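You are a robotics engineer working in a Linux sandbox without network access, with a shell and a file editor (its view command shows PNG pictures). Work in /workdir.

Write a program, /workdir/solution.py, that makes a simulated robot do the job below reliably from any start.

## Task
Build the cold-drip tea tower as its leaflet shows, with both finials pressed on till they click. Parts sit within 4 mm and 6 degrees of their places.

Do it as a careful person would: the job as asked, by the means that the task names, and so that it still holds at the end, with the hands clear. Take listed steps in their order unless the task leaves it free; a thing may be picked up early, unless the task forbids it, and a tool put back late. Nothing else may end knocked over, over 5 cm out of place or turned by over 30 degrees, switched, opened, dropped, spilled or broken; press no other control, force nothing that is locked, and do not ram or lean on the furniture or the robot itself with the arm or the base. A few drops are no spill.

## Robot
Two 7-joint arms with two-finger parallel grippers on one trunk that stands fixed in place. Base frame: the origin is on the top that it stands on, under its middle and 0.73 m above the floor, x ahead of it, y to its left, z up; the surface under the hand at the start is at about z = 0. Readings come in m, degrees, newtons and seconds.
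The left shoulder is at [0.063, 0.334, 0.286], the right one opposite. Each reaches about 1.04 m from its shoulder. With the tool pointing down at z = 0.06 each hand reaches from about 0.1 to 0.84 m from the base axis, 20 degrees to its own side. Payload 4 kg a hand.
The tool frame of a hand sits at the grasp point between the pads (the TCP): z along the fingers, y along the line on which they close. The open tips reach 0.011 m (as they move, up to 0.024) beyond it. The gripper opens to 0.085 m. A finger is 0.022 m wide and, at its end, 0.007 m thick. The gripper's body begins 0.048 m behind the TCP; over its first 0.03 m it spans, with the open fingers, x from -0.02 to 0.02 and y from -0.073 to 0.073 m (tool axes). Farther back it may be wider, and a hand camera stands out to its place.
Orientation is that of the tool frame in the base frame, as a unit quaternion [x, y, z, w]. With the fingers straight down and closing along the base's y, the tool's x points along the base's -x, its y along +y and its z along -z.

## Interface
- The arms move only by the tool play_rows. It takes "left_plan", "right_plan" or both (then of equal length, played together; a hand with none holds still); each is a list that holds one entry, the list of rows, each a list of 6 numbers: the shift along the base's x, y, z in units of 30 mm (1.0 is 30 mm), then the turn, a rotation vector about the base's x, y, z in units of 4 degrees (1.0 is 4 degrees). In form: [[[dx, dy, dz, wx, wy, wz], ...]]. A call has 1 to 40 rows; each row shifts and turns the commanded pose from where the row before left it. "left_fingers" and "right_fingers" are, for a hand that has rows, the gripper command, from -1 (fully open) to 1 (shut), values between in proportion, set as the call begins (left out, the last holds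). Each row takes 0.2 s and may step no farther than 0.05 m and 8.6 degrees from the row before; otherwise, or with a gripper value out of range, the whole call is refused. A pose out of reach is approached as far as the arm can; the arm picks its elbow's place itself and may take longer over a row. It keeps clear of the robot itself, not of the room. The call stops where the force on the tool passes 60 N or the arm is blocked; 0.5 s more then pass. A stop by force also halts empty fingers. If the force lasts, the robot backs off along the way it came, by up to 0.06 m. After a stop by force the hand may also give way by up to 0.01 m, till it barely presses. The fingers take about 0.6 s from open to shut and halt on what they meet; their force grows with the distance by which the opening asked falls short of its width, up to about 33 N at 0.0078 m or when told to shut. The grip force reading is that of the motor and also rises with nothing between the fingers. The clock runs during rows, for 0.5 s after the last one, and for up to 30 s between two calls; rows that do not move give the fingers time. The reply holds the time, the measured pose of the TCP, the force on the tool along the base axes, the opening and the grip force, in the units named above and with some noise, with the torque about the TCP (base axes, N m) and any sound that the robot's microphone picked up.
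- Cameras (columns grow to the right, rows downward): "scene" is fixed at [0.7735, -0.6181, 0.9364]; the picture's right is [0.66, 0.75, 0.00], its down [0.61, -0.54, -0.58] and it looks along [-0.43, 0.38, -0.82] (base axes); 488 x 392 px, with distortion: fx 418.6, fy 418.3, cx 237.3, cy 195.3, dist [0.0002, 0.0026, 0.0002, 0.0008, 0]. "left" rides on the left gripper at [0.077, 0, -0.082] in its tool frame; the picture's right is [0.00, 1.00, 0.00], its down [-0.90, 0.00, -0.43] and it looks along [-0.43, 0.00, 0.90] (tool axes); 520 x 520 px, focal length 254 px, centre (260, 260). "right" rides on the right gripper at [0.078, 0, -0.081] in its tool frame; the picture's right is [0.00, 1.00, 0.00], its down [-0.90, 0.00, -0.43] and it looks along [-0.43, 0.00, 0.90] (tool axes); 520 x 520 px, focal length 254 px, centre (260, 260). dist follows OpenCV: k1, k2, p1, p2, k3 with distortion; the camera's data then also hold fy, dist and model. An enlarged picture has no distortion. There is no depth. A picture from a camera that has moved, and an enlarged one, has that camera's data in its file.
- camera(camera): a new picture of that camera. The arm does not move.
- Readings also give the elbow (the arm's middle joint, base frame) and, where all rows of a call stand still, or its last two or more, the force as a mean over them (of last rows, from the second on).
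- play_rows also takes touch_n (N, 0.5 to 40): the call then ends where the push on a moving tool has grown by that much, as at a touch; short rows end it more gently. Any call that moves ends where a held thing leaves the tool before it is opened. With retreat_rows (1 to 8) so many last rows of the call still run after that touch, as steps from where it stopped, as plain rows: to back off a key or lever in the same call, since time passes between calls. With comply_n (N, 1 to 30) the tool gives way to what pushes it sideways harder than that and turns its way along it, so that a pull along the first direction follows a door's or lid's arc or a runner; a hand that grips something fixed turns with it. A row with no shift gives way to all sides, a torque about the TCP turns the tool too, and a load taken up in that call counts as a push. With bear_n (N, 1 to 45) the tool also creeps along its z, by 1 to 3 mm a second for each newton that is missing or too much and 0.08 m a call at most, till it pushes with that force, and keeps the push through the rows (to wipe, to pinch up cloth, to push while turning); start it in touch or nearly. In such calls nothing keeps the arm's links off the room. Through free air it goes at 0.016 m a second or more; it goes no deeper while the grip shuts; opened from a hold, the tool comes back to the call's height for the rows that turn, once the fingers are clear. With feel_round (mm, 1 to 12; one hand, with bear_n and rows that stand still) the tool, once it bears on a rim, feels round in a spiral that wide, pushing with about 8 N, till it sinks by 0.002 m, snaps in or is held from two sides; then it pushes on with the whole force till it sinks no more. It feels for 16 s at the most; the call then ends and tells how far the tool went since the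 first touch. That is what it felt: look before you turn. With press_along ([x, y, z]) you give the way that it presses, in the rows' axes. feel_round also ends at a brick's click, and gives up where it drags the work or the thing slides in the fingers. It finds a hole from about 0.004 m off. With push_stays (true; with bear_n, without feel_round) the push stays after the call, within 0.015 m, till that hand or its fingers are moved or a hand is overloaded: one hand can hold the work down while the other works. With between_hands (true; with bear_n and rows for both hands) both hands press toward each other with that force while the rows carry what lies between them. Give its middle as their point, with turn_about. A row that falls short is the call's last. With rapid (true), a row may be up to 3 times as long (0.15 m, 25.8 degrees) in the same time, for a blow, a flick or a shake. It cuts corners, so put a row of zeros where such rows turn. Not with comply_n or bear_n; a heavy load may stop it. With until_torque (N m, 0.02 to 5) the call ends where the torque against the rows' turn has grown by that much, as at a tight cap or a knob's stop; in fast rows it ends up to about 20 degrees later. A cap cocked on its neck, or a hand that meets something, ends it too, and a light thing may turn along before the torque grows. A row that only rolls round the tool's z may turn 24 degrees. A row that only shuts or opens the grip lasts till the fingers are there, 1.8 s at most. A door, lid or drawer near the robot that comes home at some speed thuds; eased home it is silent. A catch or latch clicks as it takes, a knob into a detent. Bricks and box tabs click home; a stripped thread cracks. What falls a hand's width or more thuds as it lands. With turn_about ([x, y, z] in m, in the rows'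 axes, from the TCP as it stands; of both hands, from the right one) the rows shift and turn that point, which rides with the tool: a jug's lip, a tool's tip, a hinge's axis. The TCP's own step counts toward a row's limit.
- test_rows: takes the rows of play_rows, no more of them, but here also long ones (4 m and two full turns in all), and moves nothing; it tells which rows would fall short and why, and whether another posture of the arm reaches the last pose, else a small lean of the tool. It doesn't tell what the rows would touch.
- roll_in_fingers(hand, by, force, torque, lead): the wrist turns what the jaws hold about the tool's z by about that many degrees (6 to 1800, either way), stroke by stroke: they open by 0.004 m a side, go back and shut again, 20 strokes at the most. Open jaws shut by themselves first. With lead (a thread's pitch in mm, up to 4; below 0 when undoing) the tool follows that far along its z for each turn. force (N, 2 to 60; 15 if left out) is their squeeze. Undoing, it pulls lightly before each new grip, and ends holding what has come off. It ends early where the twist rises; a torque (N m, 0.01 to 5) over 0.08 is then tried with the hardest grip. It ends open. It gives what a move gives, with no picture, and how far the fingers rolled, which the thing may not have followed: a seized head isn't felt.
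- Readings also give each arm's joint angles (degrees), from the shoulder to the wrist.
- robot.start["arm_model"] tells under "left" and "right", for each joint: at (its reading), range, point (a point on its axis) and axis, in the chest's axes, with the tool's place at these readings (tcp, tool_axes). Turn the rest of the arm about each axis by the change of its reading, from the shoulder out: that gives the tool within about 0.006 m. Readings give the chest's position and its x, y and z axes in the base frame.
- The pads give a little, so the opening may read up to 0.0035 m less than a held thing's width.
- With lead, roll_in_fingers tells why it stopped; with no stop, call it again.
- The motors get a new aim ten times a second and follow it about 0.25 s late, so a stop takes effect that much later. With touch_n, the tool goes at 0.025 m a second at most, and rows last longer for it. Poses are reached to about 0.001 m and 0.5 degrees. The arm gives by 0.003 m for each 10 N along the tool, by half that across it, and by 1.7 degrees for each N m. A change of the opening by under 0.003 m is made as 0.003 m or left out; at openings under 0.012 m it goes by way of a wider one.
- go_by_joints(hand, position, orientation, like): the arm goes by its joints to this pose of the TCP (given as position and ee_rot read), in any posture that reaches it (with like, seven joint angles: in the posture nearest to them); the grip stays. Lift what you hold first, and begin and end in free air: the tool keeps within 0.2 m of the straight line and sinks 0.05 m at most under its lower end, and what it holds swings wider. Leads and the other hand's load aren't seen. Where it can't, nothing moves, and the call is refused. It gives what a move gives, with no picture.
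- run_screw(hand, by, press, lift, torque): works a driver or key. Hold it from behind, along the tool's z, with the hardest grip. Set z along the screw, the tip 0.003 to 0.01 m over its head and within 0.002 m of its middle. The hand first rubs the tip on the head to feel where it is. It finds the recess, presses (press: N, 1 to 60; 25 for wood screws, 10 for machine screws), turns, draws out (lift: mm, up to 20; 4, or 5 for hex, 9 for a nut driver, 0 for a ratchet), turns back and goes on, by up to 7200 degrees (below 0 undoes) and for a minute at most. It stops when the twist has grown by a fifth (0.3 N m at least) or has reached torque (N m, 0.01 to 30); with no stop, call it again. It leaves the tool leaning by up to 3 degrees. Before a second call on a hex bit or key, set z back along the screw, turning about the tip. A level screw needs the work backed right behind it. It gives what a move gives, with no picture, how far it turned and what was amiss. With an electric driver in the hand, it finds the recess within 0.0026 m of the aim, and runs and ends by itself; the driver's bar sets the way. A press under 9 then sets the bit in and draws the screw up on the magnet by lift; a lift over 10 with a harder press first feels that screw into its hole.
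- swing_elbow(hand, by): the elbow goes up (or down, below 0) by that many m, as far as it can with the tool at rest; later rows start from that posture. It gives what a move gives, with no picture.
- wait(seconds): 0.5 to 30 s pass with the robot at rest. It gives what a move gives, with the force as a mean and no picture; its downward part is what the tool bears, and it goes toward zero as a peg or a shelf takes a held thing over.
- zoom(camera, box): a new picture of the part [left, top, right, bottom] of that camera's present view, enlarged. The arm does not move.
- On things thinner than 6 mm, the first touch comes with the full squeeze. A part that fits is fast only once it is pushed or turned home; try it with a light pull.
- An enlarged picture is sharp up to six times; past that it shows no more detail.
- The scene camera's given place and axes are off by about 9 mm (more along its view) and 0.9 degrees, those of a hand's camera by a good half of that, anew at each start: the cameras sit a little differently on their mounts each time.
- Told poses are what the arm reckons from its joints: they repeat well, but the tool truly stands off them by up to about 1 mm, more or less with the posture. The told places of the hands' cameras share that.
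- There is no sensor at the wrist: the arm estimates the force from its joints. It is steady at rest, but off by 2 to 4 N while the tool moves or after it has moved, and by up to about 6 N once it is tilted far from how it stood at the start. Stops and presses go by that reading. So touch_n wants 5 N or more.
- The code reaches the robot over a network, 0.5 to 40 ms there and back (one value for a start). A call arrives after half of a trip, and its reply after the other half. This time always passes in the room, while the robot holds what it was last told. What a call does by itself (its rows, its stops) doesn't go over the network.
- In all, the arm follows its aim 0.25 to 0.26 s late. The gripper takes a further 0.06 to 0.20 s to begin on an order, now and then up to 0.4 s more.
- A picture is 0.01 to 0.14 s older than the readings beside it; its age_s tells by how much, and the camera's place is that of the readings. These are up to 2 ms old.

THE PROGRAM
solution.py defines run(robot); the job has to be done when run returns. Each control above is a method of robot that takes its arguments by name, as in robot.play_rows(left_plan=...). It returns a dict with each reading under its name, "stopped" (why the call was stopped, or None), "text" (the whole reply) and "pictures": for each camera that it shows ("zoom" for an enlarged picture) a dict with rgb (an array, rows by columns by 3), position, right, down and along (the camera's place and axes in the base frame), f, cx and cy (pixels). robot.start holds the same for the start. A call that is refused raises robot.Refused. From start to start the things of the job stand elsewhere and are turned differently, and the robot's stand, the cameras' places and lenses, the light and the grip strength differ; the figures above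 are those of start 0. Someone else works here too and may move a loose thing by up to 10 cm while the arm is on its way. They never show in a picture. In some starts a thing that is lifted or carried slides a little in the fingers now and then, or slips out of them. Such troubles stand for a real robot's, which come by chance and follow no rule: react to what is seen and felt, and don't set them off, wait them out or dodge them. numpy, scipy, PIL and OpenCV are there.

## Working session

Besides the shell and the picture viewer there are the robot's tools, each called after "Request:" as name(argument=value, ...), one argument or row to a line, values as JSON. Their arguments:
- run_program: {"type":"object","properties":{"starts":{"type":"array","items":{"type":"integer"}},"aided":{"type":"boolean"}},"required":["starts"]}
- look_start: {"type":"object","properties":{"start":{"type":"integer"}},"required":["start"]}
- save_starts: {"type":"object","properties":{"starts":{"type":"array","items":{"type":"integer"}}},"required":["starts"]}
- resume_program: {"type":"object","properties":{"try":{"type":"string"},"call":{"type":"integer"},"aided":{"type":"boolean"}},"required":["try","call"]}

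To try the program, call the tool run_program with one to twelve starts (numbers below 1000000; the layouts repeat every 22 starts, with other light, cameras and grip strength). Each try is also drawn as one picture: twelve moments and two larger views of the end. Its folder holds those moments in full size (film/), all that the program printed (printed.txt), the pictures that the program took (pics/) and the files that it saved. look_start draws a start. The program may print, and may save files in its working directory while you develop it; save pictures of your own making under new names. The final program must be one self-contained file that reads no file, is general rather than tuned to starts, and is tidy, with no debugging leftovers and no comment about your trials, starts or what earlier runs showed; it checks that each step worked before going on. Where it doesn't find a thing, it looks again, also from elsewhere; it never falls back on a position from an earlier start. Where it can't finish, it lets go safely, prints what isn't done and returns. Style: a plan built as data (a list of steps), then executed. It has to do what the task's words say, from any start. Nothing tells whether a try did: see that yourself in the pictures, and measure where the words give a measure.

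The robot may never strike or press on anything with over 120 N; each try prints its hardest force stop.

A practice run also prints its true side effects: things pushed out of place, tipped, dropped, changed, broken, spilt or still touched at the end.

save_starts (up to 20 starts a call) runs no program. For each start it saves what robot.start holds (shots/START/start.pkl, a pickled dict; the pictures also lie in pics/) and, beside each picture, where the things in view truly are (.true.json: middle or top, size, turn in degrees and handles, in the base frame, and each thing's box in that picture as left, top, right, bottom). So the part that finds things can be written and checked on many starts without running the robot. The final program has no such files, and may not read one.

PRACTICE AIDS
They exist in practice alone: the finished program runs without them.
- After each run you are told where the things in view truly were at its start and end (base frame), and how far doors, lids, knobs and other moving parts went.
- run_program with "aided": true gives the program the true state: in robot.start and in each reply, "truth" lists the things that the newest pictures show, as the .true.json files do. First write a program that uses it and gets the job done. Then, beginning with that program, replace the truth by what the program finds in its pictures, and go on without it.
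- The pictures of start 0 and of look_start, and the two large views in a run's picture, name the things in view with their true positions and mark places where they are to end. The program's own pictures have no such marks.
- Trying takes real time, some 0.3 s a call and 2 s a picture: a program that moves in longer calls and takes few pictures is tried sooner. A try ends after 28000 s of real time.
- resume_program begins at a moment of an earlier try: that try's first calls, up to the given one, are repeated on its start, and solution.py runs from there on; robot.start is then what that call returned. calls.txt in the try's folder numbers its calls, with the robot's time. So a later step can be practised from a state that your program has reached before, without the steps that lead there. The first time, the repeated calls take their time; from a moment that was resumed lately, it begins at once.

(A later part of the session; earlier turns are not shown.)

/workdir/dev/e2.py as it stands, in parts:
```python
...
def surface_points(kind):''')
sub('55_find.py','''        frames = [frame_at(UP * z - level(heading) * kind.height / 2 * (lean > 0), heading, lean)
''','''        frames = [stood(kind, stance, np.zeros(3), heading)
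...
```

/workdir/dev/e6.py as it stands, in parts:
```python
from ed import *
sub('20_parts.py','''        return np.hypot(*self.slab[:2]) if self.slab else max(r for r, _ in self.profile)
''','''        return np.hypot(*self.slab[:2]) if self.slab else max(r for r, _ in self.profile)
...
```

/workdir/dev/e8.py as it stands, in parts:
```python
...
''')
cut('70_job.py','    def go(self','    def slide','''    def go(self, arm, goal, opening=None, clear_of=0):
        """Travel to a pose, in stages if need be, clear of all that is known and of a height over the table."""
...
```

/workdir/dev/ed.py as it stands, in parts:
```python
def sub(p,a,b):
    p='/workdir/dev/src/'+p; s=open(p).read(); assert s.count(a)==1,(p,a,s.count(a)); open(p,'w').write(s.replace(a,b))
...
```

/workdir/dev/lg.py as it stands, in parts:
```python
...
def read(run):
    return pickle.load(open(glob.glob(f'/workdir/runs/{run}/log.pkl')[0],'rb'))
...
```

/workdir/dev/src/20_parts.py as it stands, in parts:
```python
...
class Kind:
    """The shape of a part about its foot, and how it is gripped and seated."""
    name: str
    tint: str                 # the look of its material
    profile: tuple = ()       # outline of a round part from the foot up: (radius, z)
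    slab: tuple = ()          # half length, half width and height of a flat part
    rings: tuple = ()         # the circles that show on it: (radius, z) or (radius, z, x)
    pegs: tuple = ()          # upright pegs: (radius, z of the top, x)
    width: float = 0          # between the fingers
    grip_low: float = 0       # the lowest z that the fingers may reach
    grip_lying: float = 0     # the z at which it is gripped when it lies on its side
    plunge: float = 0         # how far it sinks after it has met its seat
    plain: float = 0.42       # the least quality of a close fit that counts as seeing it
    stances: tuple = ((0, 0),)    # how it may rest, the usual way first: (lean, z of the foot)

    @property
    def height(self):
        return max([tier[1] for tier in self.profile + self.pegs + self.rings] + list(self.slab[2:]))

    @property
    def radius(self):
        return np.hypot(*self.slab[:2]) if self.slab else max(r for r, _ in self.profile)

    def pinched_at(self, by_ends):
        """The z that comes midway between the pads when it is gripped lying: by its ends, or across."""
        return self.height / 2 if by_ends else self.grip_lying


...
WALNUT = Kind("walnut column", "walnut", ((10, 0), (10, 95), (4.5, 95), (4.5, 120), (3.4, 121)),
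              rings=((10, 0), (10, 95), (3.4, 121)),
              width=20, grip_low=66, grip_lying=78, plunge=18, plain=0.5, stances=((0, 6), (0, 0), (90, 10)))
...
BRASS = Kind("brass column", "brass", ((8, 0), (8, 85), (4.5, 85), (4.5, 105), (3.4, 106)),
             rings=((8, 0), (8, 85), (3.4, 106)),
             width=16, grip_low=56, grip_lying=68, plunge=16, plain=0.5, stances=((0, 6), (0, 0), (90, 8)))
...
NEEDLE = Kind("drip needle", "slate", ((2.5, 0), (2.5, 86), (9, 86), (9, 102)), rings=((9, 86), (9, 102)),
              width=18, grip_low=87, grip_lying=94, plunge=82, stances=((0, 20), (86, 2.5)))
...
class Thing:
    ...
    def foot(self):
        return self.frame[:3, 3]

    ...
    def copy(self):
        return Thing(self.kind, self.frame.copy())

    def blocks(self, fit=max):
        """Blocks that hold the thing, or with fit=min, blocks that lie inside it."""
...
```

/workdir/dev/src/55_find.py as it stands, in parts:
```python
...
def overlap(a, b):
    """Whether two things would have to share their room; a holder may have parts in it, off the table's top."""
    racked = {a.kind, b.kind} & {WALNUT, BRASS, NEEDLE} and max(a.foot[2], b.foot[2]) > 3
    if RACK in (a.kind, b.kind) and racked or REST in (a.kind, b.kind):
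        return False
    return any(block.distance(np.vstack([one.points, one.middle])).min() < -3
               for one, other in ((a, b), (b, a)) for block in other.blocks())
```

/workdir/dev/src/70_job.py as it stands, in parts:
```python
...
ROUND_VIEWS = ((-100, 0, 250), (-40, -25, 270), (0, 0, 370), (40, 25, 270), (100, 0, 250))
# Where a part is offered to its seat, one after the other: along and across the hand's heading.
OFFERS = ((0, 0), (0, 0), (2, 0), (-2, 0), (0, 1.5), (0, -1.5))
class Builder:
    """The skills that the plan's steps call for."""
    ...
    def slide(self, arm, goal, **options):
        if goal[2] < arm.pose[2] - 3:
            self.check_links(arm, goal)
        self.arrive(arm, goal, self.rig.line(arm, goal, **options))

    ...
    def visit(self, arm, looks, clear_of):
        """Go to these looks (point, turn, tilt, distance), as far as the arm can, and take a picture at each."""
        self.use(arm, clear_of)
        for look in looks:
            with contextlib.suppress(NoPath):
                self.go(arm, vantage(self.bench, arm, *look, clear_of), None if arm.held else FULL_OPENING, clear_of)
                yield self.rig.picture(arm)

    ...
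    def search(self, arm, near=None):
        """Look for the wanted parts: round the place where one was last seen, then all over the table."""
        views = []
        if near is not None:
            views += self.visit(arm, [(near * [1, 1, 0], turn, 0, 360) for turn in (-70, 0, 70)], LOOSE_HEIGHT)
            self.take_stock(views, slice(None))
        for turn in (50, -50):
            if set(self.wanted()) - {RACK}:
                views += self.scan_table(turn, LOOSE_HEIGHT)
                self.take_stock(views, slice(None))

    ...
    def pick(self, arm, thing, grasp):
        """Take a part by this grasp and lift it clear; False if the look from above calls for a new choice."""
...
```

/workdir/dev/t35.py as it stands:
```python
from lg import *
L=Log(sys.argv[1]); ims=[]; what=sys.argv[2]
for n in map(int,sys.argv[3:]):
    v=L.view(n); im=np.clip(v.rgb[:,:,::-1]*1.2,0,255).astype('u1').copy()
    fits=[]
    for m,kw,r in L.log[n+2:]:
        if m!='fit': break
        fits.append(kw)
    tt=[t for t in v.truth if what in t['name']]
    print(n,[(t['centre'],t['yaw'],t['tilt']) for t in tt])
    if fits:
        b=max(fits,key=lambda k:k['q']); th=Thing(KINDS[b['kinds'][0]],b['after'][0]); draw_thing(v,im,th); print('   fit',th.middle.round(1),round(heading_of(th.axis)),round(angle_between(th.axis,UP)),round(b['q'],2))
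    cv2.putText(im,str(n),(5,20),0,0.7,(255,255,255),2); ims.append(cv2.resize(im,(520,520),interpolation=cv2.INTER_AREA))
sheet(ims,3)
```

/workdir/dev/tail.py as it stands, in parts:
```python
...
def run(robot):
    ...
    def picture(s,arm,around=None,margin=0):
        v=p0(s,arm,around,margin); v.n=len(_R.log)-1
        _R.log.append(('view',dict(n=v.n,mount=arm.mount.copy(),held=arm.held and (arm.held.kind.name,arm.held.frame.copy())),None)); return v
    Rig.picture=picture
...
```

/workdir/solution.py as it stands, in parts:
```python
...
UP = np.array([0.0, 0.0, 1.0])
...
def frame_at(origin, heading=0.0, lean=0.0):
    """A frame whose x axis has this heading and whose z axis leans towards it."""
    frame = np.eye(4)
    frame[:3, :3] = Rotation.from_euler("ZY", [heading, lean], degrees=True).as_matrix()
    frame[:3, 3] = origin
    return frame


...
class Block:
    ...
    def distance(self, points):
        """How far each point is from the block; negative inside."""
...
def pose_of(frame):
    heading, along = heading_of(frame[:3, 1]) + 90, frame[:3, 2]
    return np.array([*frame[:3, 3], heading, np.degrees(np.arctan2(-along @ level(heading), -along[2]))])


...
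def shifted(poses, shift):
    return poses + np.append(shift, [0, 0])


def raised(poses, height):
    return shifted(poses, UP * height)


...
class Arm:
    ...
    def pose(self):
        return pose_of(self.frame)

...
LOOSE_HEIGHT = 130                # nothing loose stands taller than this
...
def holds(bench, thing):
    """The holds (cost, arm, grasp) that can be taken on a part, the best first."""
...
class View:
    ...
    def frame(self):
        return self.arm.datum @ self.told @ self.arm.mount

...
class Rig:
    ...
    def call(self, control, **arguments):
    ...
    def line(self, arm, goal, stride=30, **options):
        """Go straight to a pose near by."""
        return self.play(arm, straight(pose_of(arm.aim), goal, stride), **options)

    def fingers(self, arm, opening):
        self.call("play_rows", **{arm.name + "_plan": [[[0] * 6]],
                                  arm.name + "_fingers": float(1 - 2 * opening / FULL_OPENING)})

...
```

```bash
cd /workdir/dev; python - <<'E'
from ed import *
sub('../tail.py',"mount=arm.mount.copy(),held=","mount=arm.mount.copy(),datum=arm.datum.copy(),camera=arm.camera.copy(),held=") if False else None
import re
s=open('tail.py').read(); s=s.replace("dict(n=v.n,mount=arm.mount.copy(),","dict(n=v.n,mount=arm.mount.copy(),datum=arm.datum.copy(),camera=arm.camera.copy(),"); open('tail.py','w').write(s)
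E
cat t17.py | head -30; cat ed.py; python lg.py 024_start42 455 500 | cut -c1-200
```

```text
from lg import *
def true_leaflet(L):
    for r in [L.st]+[r for _,_,r in L.log if isinstance(r,dict)]:
        for t in r.get('truth',[]):
            if t['name']=='leaflet': return Thing(LEAFLET,frame_at(np.array(t['centre'])*1000,t['yaw']+90,-60)),t
def survey_views(L):
    end=marks(L,'seat')[0]; vs=[L.view(kw['n']) for n,kw,r in L.log[:end] if n=='view']; b=full_bench(L,end)
    for a in b.arms: match_readings(a,[v for v in vs if v.arm is a and not v.zoom])
    return [v for v in vs if not v.zoom],b
if __name__=='__main__':
  ims=[]
  for run in sorted(glob.glob('/workdir/runs/0[12][890]_*/log.pkl')):
    run=run.split('/')[-2]; L=Log(run); tl,t=true_leaflet(L); kw=L.log[marks(L,'seat')[0]][1]
    print(run,vec(np.linalg.inv(tl.frame)@kw['leaflet']).round(1),t.get('size'),t['tilt'])
    if run=='020_start23':
        vs,b=survey_views(L)
        for v in vs[:12]:
            im=v.rgb[:,:,::-1].copy(); draw_thing(v,im,tl); draw_thing(v,im,b.leaflet,col=(0,0,255)); ims.append(cv2.resize(im,(380,380),interpolation=cv2.INTER_AREA))
  sheet(ims,4)
def sub(p,a,b):
    p='/workdir/dev/src/'+p; s=open(p).read(); assert s.count(a)==1,(p,a,s.count(a)); open(p,'w').write(s.replace(a,b))
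def cut(p,a,b,new):
    p='/workdir/dev/src/'+p; s=open(p).read(); assert s.count(a)==1,(p,a,s.count(a)); i=s.index(a); j=s.index(b,i) if b else len(s); open(p,'w').write(s[:i]+new+s[j:])
455 ## seat panel 5: seat the brass column (first)
456 ## pick 
457 play r 15  t332 [ 429.8 -246.   430.5   12.7    0.3] o70.8 f [ 0. -2.  1.] q3 6  
458 play l 26 {'fingers': 0.2} t338 [623.6 173.  158.8 -14.7   0.2] o33.6 f [-2. -2. -0.] q3 -20  
459 zoom left [221, 204, 331, 314]
461    fit sight brass column 1 q 0.92 [-0.4  0.   0. ] [0. 0. 0.]
462 camera left 
464    fit check_neighbours brass column 1 q 0.72 [-0.2  0.2  0. ] [0. 0. 0.]
465    fit check_neighbours drip needle 1 q 0.24 [3.1 5.8 0. ] [0. 0. 0.]
466 zoom left [176, 284, 311, 419]
468    fit sight drip needle 1 q 0.33 [-0.5 10.6  0. ] [0. 0. 0.]
469 !! {'text': 'the drip needle is not where it was', 'where': ['seat', 'fetch', 'pick', 'check_neighbours', 'sight']}
470 ## recover the drip needle is not where it was
471 play l 12 {'touch_n': 15} t341 [622.9 173.  218.6 -14.7   0.2] o33.6 f [-0. -1. -2.] q3 -20  
472 ## search 
473 play l 11 {'fingers': -1.0} t344 [557.3 270.4 278.1 -88.7  -0.1] o85.2 f [-0. -1.  1.] q3 -39  
474 go_b l 0  t347 [557.4 270.6 278.3 -88.9  -0.1] o85.2 f [-3. -2.  0.] q3 0  
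475 camera left 
477 play l 12 {'fingers': -1.0} t350 [500.4 224.6 278.  -13.3  -0.1] o85.2 f [ 1. -0. -1.] q3 14  
478 camera left 
480 play l 11 {'fingers': -1.0} t352 [531.  156.8 278.5  61.6  -0.2] o85.2 f [-0.  1. -0.] q3 30  
481 go_b l 0  t354 [531.1 157.1 278.8  61.5  -0.3] o85.2 f [-0.  0.  0.] q3 1  
482 camera left 
484 ## seat panel 5: seat the brass column (first)
485 ## pick 
486 play l 12 {'fingers': 0.2} t361 [622.2 172.8 159.3 -15.1   0. ] o34.4 f [-2. -1.  0.] q3 -15  
487 zoom left [221, 204, 330, 313]
489    fit sight brass column 1 q 0.90 [0.1 0.2 0. ] [0. 0. 0.]
490 camera left 
492    fit check_neighbours brass column 1 q 0.68 [-0.2  0.5  0. ] [0. 0. 0.]
493    fit check_neighbours drip needle 1 q 0.33 [2.8 4.7 0. ] [0. 0. 0.]
494 zoom left [176, 284, 310, 418]
496    fit sight drip needle 1 q 0.38 [2.8 6.  0. ] [0. 0. 0.]
497 !! {'text': 'the drip needle is not where it was', 'where': ['seat', 'fetch', 'pick', 'check_neighbours', 'sight']}
498 ## recover the drip needle is not where it was
499 play l 12 {'touch_n': 15} t364 [622.7 172.1 220.5 -15.1  -0.1] o34.4 f [-0. -0. -1.] q3 -15  
```

```bash
cd /workdir/dev; sed -i 's/^L=Log(sys.argv\[1\]); ims=\[\]; what=sys.argv\[2\]/from t17 import survey_views\nL=Log(sys.argv[1]); survey_views(L); ims=[]; what=sys.argv[2]/' t35.py; python t35.py 024_start42 needle 462 466 475 478 482 494
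```

```text
462 [([0.559, 0.21, 0.071], 178.0, 0)]
   fit [697.3 170.   59. ] 0 0 0.72
466 [([0.559, 0.21, 0.071], 178.0, 0)]
   fit [558.7 221.   71. ] 0 0 0.33
475 [([0.559, 0.21, 0.071], 178.0, 0)]
478 [([0.559, 0.21, 0.071], 178.0, 0)]
482 [([0.559, 0.21, 0.071], 178.0, 0)]
494 [([0.559, 0.21, 0.071], 178.0, 0)]
   fit [561.3 216.3  71. ] 0 0 0.38
```

View /workdir/dev/a.png

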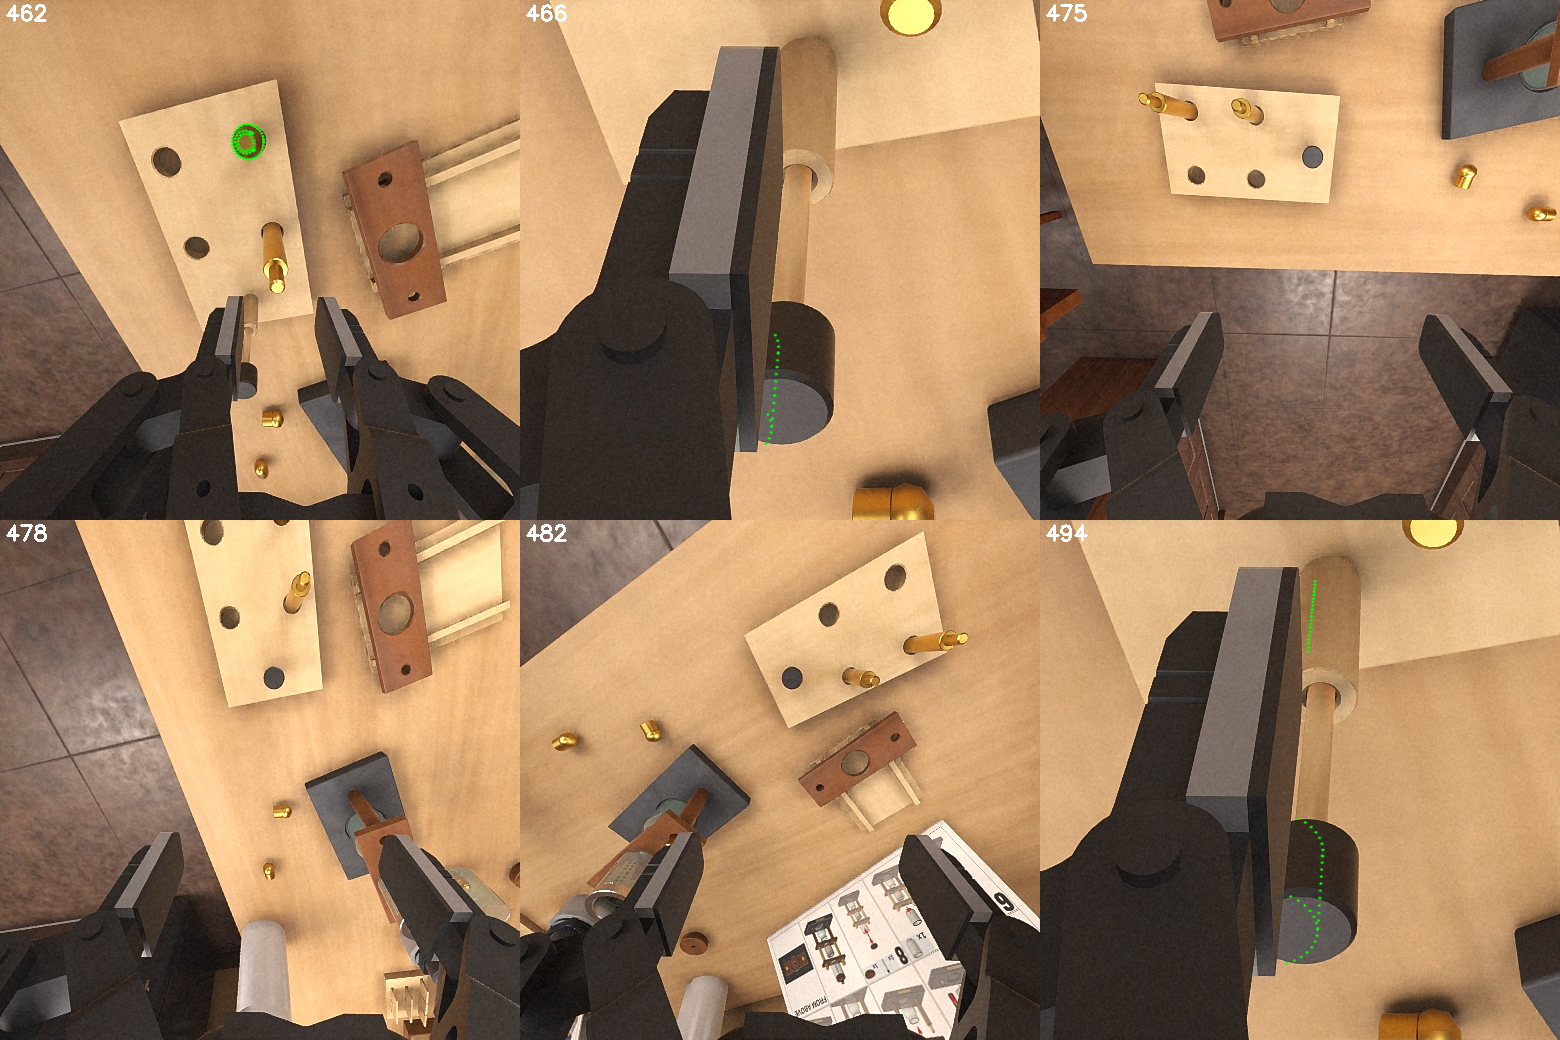

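```bash
cd /workdir/dev; cat ev.py; python ev.py '0[12]*' 2>&1 | grep -E "==|left the tool|slipped|thud" | grep -B1 -vE "^==" | cut -c1-150; ls /workdir/runs | wc -l; du -sh /workdir/runs; df -h /workdir | tail -1
```

```text
from lg import *
import re
for run in sorted(glob.glob('/workdir/runs/'+sys.argv[1]+'/log.pkl')):
    run=run.split('/')[-2]; st,log=read(run); out=[]; hard=None; step=''
    for i,(n,kw,r) in enumerate(log):
        if n=='mark' and kw['name'] in('seat','press'): step=kw['arg'][18:]
        if n=='setback': out.append('%d %s !! %s %s'%(i,step,kw['text'][:34],'>'.join(kw['where'][1:])))
        if isinstance(r,str): out.append('%d REFUSED %s'%(i,r[:150]))
        if isinstance(r,dict) and 'text' in r:
            t=r['text']; m=re.search('hardest press.*',t); hard=m.group(0) if m else hard
            for l in t.split('\n'):
                if 'leant' in l or 'heard' in l and 'snap' not in l or 'out of reach' in l: out.append('%d %s %s'%(i,step,l[:150]))
            if r.get('stopped') and 'force on the t' not in r['stopped'] or r.get('stopped') and 'touch_n' not in kw:
                h='left' if 'left_plan' in kw else 'right'; out.append('%d %s z%.0f %s'%(i,step,r[h+'_position'][2]*1000,r['stopped'][:90]))
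    print('==',run,hard or ''); print('\n'.join(out))
== 020_start31 
651 finial (first) heard: thud
--
== 020_start33 
745 finial (first) heard: thud
894 finial (first) heard: thud
927 finial (first) heard: thud
--
== 021_start25 
272 shelf z78 stopped in row 6 (right hand): the held thing left the tool; the commanded pose is now the
--
== 022_start43 
244 walnut column (second) z176 stopped in row 8 (left hand): the held thing left the tool; the commanded pose is now the 
961 finial (second) z76 stopped in row 6 (left hand): the held thing left the tool; the commanded pose is now the 
--
== 023_start39 
129 flask heard: thud
220 walnut column (first) z173 stopped in row 8 (left hand): the held thing left the tool; the commanded pose is now the 
--
== 024_start39 
540 brass column (second) z159 stopped in row 8 (left hand): the held thing left the tool; the commanded pose is now the 
74
5.2G	/workdir/runs
/dev/vda        252G  6.9G   75G   9% /
```

```bash
cd /workdir/dev; cp -r src src_024; python - <<'E'
from ed import *
# duplicates
sub('55_find.py','''    return any(block.distance(np.vstack([one.points, one.middle])).min() < -3
               for one, other in ((a, b), (b, a)) for block in other.blocks())''',
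'''    return any(block.distance(np.vstack([one.points, np.linspace(one.foot, one.top, 9)])).min() < -3
               for one, other in ((a, b), (b, a)) for block in other.blocks())''')
sub('20_parts.py','''    @property
    def upright(self):''','''    @property
    def top(self):
        return self.foot + self.axis * self.kind.height

    @property
    def upright(self):''')
sub('70_job.py','''# Where a part is offered''','''SEARCH_VIEWS = ((-70, 25, 340), (0, -25, 340), (0, 0, 360), (70, 25, 340))
# Where a part is offered''')
sub('70_job.py','''[(near * [1, 1, 0], turn, 0, 360) for turn in (-70, 0, 70)]''','''[(near * [1, 1, 0], *wish) for wish in SEARCH_VIEWS]''')
E
cat > drop_tail.py <<'E'

# ---- dev only: drop every part once and keep the search views
def _drops(self, plan):
    bench, rng = self.bench, np.random.default_rng(int(abs(self.bench.base.foot[0])*10))
    order = [s for s in plan if s.action == 'seat']
    order.sort(key=lambda s: s.kind in (WALNUT, BRASS, NEEDLE))
    for step in order:
        try:
            things = [t for t in bench.loose if t.kind is step.kind and not hasattr(t, 'dropped')]
            if not things: continue
            thing = things[0]
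            for _ in range(3):
                hs = holds(bench, thing)
                if not hs: break
                _, arm, grasp = hs[0]
                if self.pick(arm, thing, grasp): break
            if not any(a.held for a in bench.arms): continue
            thing.dropped = True
            self.slide(arm, shifted(pose_of(arm.aim), [*rng.normal(0, 3, 2), rng.uniform(0, 10)]))
            near = thing.middle
            _R.log.append(('mark', dict(name='drop', arg=thing.kind.name, things=[(t.kind.name, t.frame.copy()) for t in bench.things()], nbuilt=0, held=[], edge=bench.edge, leaflet=bench.leaflet.frame, mounts={x.name: x.mount.copy() for x in bench.arms}, near=near), None))
            arm.held = None
            self.rig.fingers(arm, min(arm.opening + 8, 85)); self.rig.call('wait', seconds=1.5)
            self.rig.line(arm, raised(arm.pose, 70), stride=5, touch_n=15)
            views = list(self.visit(arm, [(near * [1, 1, 0], *wish) for wish in SEARCH_VIEWS], LOOSE_HEIGHT))
            T = [t for _, _, r in _R.log[-14:] if isinstance(r, dict) for t in r.get('truth', []) if t['name'].startswith(thing.kind.name.split()[0]) or thing.kind.name in t['name']]
            T.sort(key=lambda t: np.linalg.norm(np.array(t['centre'][:2]) * 1000 - near[:2]))
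            print(thing.kind.name, near.round(), T and (T[0]['name'], T[0]['centre'], T[0]['yaw'], T[0]['tilt']), len(views))
            _R.log.append(('dropped', dict(views=[v.n for v in views]), None))
            if T:
                c = np.array(T[0]['centre']) * 1000; stand_in = Thing(thing.kind, frame_at(c - UP * thing.kind.height / 2, T[0]['yaw'])); stand_in.dropped = True
                bench.holders.append(stand_in)
        except Setback as e:
            print(step, e)
            for a in bench.arms:
                if a.held: a.held = None; self.rig.fingers(a, 85)
                if a.pose[2] < 200: self.rig.line(a, raised(a.pose, 100), stride=5, touch_n=15)
    return []
Builder.carry_out = _drops
Builder.check_neighbours = lambda *a: None
E
./mk.sh; cat drop_tail.py >> ../solution.py
```

```text
1989 solution.py
```

Request:
run_program(
  starts=[22,24,26,28],
  aided=true,
)

```text
start 22: the program ran to its end; ended at 644 s after 385 calls; force stops 0; side effects: none; picture: runs/025_start22/film.png
truly, at the start (base frame, m): tower base middle [0.293, -0.177, 0.02], turned 139.0 degrees; drip flask middle [0.172, -0.319, 0.04], turned -37.0 degrees; walnut column middle [0.653, -0.323, 0.067], turned 124.0 degrees; brass column middle [0.595, -0.363, 0.059], turned 124.0 degrees; tower shelf middle [0.487, -0.435, 0.021], turned 136.0 degrees; walnut column middle [0.611, -0.261, 0.067], turned 124.0 degrees; brass column middle [0.553, -0.301, 0.059], turned 124.0 degrees; tower shelf middle [0.425, -0.5, 0.021], turned 136.0 degrees; short brew glass middle [0.112, -0.12, 0.032], turned -90.0 degrees; leaf basket middle [0.209, 0.097, 0.024], turned 168.0 degrees; tall water glass middle [0.361, -0.381, 0.044], turned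 -46.0 degrees; tank lid middle [0.146, -0.023, 0.009], turned 76.0 degrees; drip needle middle [0.546, -0.227, 0.071], turned 124.0 degrees; tower finial middle [0.445, -0.157, 0.011], turned 50.0 degrees; tower finial middle [0.505, -0.121, 0.011], turned 25.0 degrees; shelf rest middle [0.456, -0.468, 0.008], turned 136.0 degrees
truly, at the end (base frame, m): tower base middle [0.293, -0.177, 0.02], turned 139.0 degrees; drip flask middle [0.132, -0.258, 0.029], turned 34.0 degrees; walnut column middle [0.706, -0.3, 0.02], turned 125.0 degrees; brass column middle [0.594, -0.459, 0.008], turned 65.0 degrees; tower shelf middle [0.49, -0.435, 0.021], turned 136.0 degrees; walnut column middle [0.583, -0.247, 0.066], turned 110.0 degrees; brass column middle [0.618, -0.33, 0.028], turned 109.0 degrees; tower shelf middle [0.424, -0.501, 0.021], turned 136.0 degrees; short brew glass middle [0.166, -0.085, 0.025], turned -58.0 degrees; leaf basket middle [0.19, 0.078, 0.024], turned 170.0 degrees; tall water glass middle [0.362, -0.383, 0.044], turned -49.0 degrees; tank lid middle [0.155, -0.024, 0.009], turned 73.0 degrees; drip needle middle [0.495, -0.204, 0.019], turned 48.0 degrees; tower finial middle [0.417, -0.144, 0.011], turned 131.0 degrees; tower finial middle [0.499, -0.12, 0.011], turned 94.0 degrees; leaflet middle [0.184, -0.623, 0.133], turned 120.0 degrees
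flask [ 172. -316.  115.] ('drip flask', [0.132, -0.258, 0.029], 34.0, 90) 4
shelf [ 490. -435.   89.] ('tower shelf', [0.49, -0.435, 0.021], 136.0, 0) 4
brew glass [ 116. -119.  101.] ('short brew glass', [0.166, -0.084, 0.025], -54.0, 90) 4
leaf basket [210. 100.  87.] ('leaf basket', [0.19, 0.078, 0.024], 170.0, 0) 4
shelf [ 424. -501.   84.] ('tower shelf', [0.424, -0.501, 0.021], 136.0, 0) 4
finial [ 444. -156.   71.] ('tower finial', [0.417, -0.144, 0.011], 131.0, 85) 4
finial [ 510. -117.   64.] ('tower finial', [0.499, -0.12, 0.011], 94.0, 84) 4
water glass [ 362. -382.  106.] ('tall water glass', [0.362, -0.383, 0.044], -49.0, 0) 4
lid [154. -26.  73.] ('tank lid', [0.155, -0.024, 0.009], 73.0, 0) 4
walnut column [ 617. -264.  150.] ('walnut column', [0.582, -0.25, 0.065], 111.0, 35) 4
walnut column [ 651. -325.  151.] ('walnut column', [0.697, -0.299, 0.022], 116.0, 109) 4
brass column [ 548. -302.  133.] ('brass column', [0.618, -0.33, 0.028], 109.0, 90) 4
brass column [ 592. -360.  135.] ('brass column', [0.618, -0.33, 0.028], 109.0, 90) 4
drip needle [ 548. -227.  135.] ('drip needle', [0.495, -0.204, 0.019], 48.0, 101) 4
The tower is built.
t 644.3 real 671

start 24: the program ran to its end; ended at 661 s after 390 calls; force stops 0; side effects: tower post on the floor; tower post on the floor; picture: runs/025_start24/film.png
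truly, at the start (base frame, m): tower base middle [0.32, 0.11, 0.02], turned 180.0 degrees; drip flask middle [0.158, 0.264, 0.04], turned -155.0 degrees; walnut column middle [0.685, 0.266, 0.067], turned 178.0 degrees; brass column middle [0.683, 0.196, 0.059], turned 178.0 degrees; tower shelf middle [0.574, 0.087, 0.021], turned 169.0 degrees; walnut column middle [0.61, 0.268, 0.067], turned 178.0 degrees; brass column middle [0.608, 0.198, 0.059], turned 178.0 degrees; tower shelf middle [0.556, -0.001, 0.021], turned 169.0 degrees; short brew glass middle [0.174, -0.105, 0.032], turned -96.0 degrees; leaf basket middle [0.407, 0.232, 0.024], turned -144.0 degrees; tall water glass middle [0.279, -0.018, 0.044], turned 8.0 degrees; tank lid middle [0.305, 0.253, 0.009], turned 11.0 degrees; drip needle middle [0.544, 0.235, 0.071], turned 178.0 degrees; tower finial middle [0.1, 0.088, 0.011], turned 165.0 degrees; tower finial middle [0.411, 0.313, 0.011], turned -131.0 degrees; leaflet middle [0.488, -0.249, 0.133], turned -160.0 degrees
truly, at the end (base frame, m): tower base middle [0.32, 0.11, 0.02], turned 180.0 degrees; drip flask middle [0.134, 0.205, 0.029], turned 163.0 degrees; walnut column middle [0.335, 1.134, -0.72], turned -144.0 degrees; brass column middle [0.676, 0.201, 0.06], turned 168.0 degrees; tower shelf middle [0.572, 0.088, 0.021], turned 169.0 degrees; walnut column middle [0.76, 0.507, -0.72], turned 12.0 degrees; brass column middle [0.601, 0.205, 0.073], turned 168.0 degrees; tower shelf middle [0.555, -0.001, 0.021], turned 169.0 degrees; short brew glass middle [0.136, -0.145, 0.025], turned -42.0 degrees; leaf basket middle [0.4, 0.229, 0.024], turned -145.0 degrees; tall water glass middle [0.278, -0.021, 0.044], turned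 6.0 degrees; tank lid middle [0.297, 0.259, 0.009], turned 11.0 degrees; drip needle middle [0.544, 0.235, 0.071], turned 169.0 degrees; tower finial middle [0.16, 0.071, 0.011], turned 84.0 degrees; tower finial middle [0.426, 0.307, 0.011], turned -55.0 degrees; leaflet middle [0.488, -0.249, 0.133], turned -160.0 degrees
flask [149. 267. 119.] ('drip flask', [0.134, 0.205, 0.029], 163.0, 90) 4
shelf [553.  -0.  82.] ('tower shelf', [0.555, -0.001, 0.021], 169.0, 0) 4
brew glass [ 174. -102.   93.] ('short brew glass', [0.136, -0.145, 0.025], -42.0, 90) 4
leaf basket [403. 231.  92.] ('leaf basket', [0.4, 0.229, 0.024], -145.0, 0) 4
shelf [572.  88.  88.] ('tower shelf', [0.572, 0.088, 0.021], 169.0, 0) 4
finial [97. 93. 61.] ('tower finial', [0.16, 0.071, 0.011], 84.0, 84) 4
finial [409. 308.  67.] ('tower finial', [0.426, 0.307, 0.011], -55.0, 84) 4
water glass [277. -21. 107.] ('tall water glass', [0.278, -0.021, 0.044], 6.0, 0) 4
lid [301. 253.  74.] ('tank lid', [0.297, 0.259, 0.009], 11.0, 0) 4
walnut column [690. 266. 149.] ('walnut column', [0.635, 0.284, 0.03], -107.0, 90) 4
walnut column [616. 273. 148.] ('walnut column', [0.707, 0.39, 0.008], 88.0, 100) 4
brass column [602. 206. 135.] ('brass column', [0.601, 0.205, 0.073], 168.0, 0) 4
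brass column [686. 195. 140.] ('brass column', [0.676, 0.201, 0.06], 168.0, 11) 4
drip needle [548. 238. 135.] ('drip needle', [0.544, 0.235, 0.071], 169.0, 1) 4
The tower is built.
t 661.5 real 701

start 26: the program ran to its end; ended at 692 s after 400 calls; force stops 0; side effects: tower post on the floor; picture: runs/025_start26/film.png
truly, at the start (base frame, m): tower base middle [0.301, -0.134, 0.02], turned -116.0 degrees; drip flask middle [0.149, 0.077, 0.04], turned 0.0 degrees; walnut column middle [0.651, -0.218, 0.067], turned 130.0 degrees; brass column middle [0.597, -0.263, 0.059], turned 130.0 degrees; tower shelf middle [0.47, -0.271, 0.021], turned 122.0 degrees; walnut column middle [0.602, -0.16, 0.067], turned 130.0 degrees; brass column middle [0.549, -0.206, 0.059], turned 130.0 degrees; tower shelf middle [0.394, -0.319, 0.021], turned 122.0 degrees; short brew glass middle [0.184, 0.246, 0.032], turned 38.0 degrees; leaf basket middle [0.286, 0.071, 0.024], turned 75.0 degrees; tall water glass middle [0.114, -0.118, 0.044], turned -144.0 degrees; tank lid middle [0.403, 0.038, 0.009], turned -46.0 degrees; drip needle middle [0.533, -0.133, 0.071], turned 130.0 degrees; tower finial middle [0.51, -0.052, 0.011], turned 60.0 degrees; tower finial middle [0.166, 0.169, 0.011], turned 84.0 degrees; leaflet middle [0.317, -0.553, 0.133], turned 126.0 degrees
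truly, at the end (base frame, m): tower base middle [0.301, -0.134, 0.02], turned -116.0 degrees; drip flask middle [0.146, 0.083, 0.04], turned -1.0 degrees; walnut column middle [0.677, -0.197, 0.065], turned 141.0 degrees; brass column middle [0.553, -0.236, 0.028], turned -120.0 degrees; tower shelf middle [0.468, -0.269, 0.021], turned 127.0 degrees; brass column middle [0.534, -0.246, 0.041], turned 166.0 degrees; tower shelf middle [0.392, -0.318, 0.021], turned 123.0 degrees; short brew glass middle [0.184, 0.243, 0.032], turned 35.0 degrees; leaf basket middle [0.319, 0.019, 0.024], turned 40.0 degrees; tall water glass middle [0.111, -0.12, 0.044], turned -144.0 degrees; tank lid middle [0.403, 0.039, 0.009], turned -47.0 degrees; drip needle middle [0.533, -0.133, 0.071], turned 125.0 degrees; tower finial middle [0.491, -0.104, 0.011], turned -71.0 degrees; tower finial middle [0.202, 0.12, 0.011], turned -162.0 degrees; leaflet middle [0.317, -0.553, 0.133], turned 126.0 degrees
flask [146.  82. 115.] ('drip flask', [0.146, 0.083, 0.04], -1.0, 0) 4
shelf [ 392. -320.   83.] ('tower shelf', [0.392, -0.318, 0.021], 123.0, 0) 4
brew glass [183. 243.  95.] ('short brew glass', [0.184, 0.243, 0.032], 35.0, 0) 4
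leaf basket [283.  70.  84.] ('leaf basket', [0.319, 0.019, 0.024], 40.0, 82) 4
shelf [ 468. -270.   90.] ('tower shelf', [0.468, -0.269, 0.021], 126.0, 0) 4
finial [509. -53.  66.] ('tower finial', [0.491, -0.104, 0.011], -71.0, 84) 4
finial [168. 171.  65.] ('tower finial', [0.202, 0.12, 0.011], -162.0, 84) 4
water glass [ 111. -120.  109.] ('tall water glass', [0.111, -0.12, 0.044], -144.0, 0) 4
lid [405.  37.  79.] ('tank lid', [0.403, 0.039, 0.009], -47.0, 0) 4
walnut column [ 648. -220.  152.] ('walnut column', [0.677, -0.198, 0.065], 142.0, 36) 4
walnut column [ 598. -165.  152.] ('walnut column', [0.677, -0.198, 0.065], 142.0, 37) 4
brass column [ 603. -267.  140.] ('brass column', [0.556, -0.231, 0.028], -126.0, 90) 4
brass column [ 549. -202.  132.] ('brass column', [0.552, -0.236, 0.028], -120.0, 90) 4
drip needle [ 534. -135.  133.] ('drip needle', [0.533, -0.133, 0.071], 125.0, 1) 4
The tower is built.
t 692.0 real 729

start 28: the program ran to its end; ended at 646 s after 389 calls; force stops 0; side effects: tower post on the floor; picture: runs/025_start28/film.png
truly, at the start (base frame, m): tower base middle [0.35, 0.115, 0.02], turned -175.0 degrees; drip flask middle [0.109, 0.008, 0.04], turned -106.0 degrees; walnut column middle [0.644, 0.307, 0.067], turned 172.0 degrees; brass column middle [0.634, 0.238, 0.059], turned 172.0 degrees; tower shelf middle [0.56, 0.15, 0.021], turned -169.0 degrees; walnut column middle [0.57, 0.318, 0.067], turned 172.0 degrees; brass column middle [0.559, 0.248, 0.059], turned 172.0 degrees; tower shelf middle [0.577, 0.062, 0.021], turned -169.0 degrees; short brew glass middle [0.195, -0.002, 0.032], turned 37.0 degrees; leaf basket middle [0.105, 0.142, 0.024], turned 172.0 degrees; tall water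 glass middle [0.295, -0.041, 0.044], turned -67.0 degrees; tank lid middle [0.111, -0.172, 0.009], turned -114.0 degrees; drip needle middle [0.5, 0.293, 0.071], turned 172.0 degrees; tower finial middle [0.355, 0.305, 0.011], turned -97.0 degrees; tower finial middle [0.184, 0.268, 0.011], turned -12.0 degrees; leaflet middle [0.452, -0.273, 0.133], turned -172.0 degrees
truly, at the end (base frame, m): tower base middle [0.35, 0.115, 0.02], turned -175.0 degrees; drip flask middle [0.108, 0.004, 0.04], turned -106.0 degrees; walnut column middle [0.592, 0.28, 0.03], turned -38.0 degrees; brass column middle [0.589, 0.199, 0.008], turned -85.0 degrees; tower shelf middle [0.56, 0.149, 0.021], turned -169.0 degrees; walnut column middle [0.577, 0.729, -0.72], turned -175.0 degrees; brass column middle [0.507, 0.259, 0.028], turned -92.0 degrees; tower shelf middle [0.578, 0.063, 0.021], turned -171.0 degrees; short brew glass middle [0.227, -0.096, 0.025], turned 146.0 degrees; leaf basket middle [0.075, 0.168, 0.024], turned -146.0 degrees; tall water glass middle [0.237, -0.004, 0.029], turned -121.0 degrees; tank lid middle [0.124, -0.19, 0.009], turned -116.0 degrees; drip needle middle [0.498, 0.294, 0.071], turned 170.0 degrees; tower finial middle [0.367, 0.361, 0.011], turned -21.0 degrees; tower finial middle [0.112, 0.278, 0.011], turned -74.0 degrees; leaflet middle [0.452, -0.273, 0.133], turned -172.0 degrees
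flask [107.   4. 118.] ('drip flask', [0.108, 0.004, 0.04], -106.0, 0) 4
shelf [578.  62.  85.] ('tower shelf', [0.579, 0.064, 0.021], -170.0, 0) 4
brew glass [194.   4. 100.] ('short brew glass', [0.227, -0.096, 0.025], 146.0, 90) 4
leaf basket [108. 141.  87.] ('leaf basket', [0.075, 0.168, 0.024], -146.0, 82) 4
shelf [560. 149.  89.] ('tower shelf', [0.56, 0.149, 0.021], -169.0, 0) 4
finial [359. 303.  67.] ('tower finial', [0.367, 0.361, 0.011], -21.0, 84) 4
finial [184. 271.  70.] ('tower finial', [0.112, 0.278, 0.011], -74.0, 84) 4
water glass [300. -42. 105.] ('tall water glass', [0.237, -0.004, 0.029], -121.0, 90) 4
lid [ 113. -173.   73.] ('tank lid', [0.124, -0.19, 0.009], -116.0, 0) 4
walnut column [645. 311. 151.] ('walnut column', [0.631, 0.268, 0.058], 164.0, 48) 4
walnut column [570. 314. 148.] ('walnut column', [0.631, 0.268, 0.058], 164.0, 48) 4
brass column [562. 249. 138.] ('brass column', [0.509, 0.247, 0.028], 87.0, 90) 4
brass column [634. 231. 136.] ('brass column', [0.589, 0.199, 0.008], -85.0, 90) 4
drip needle [496. 291. 136.] ('drip needle', [0.498, 0.294, 0.071], 170.0, 0) 4
The tower is built.
t 645.9 real 669
```

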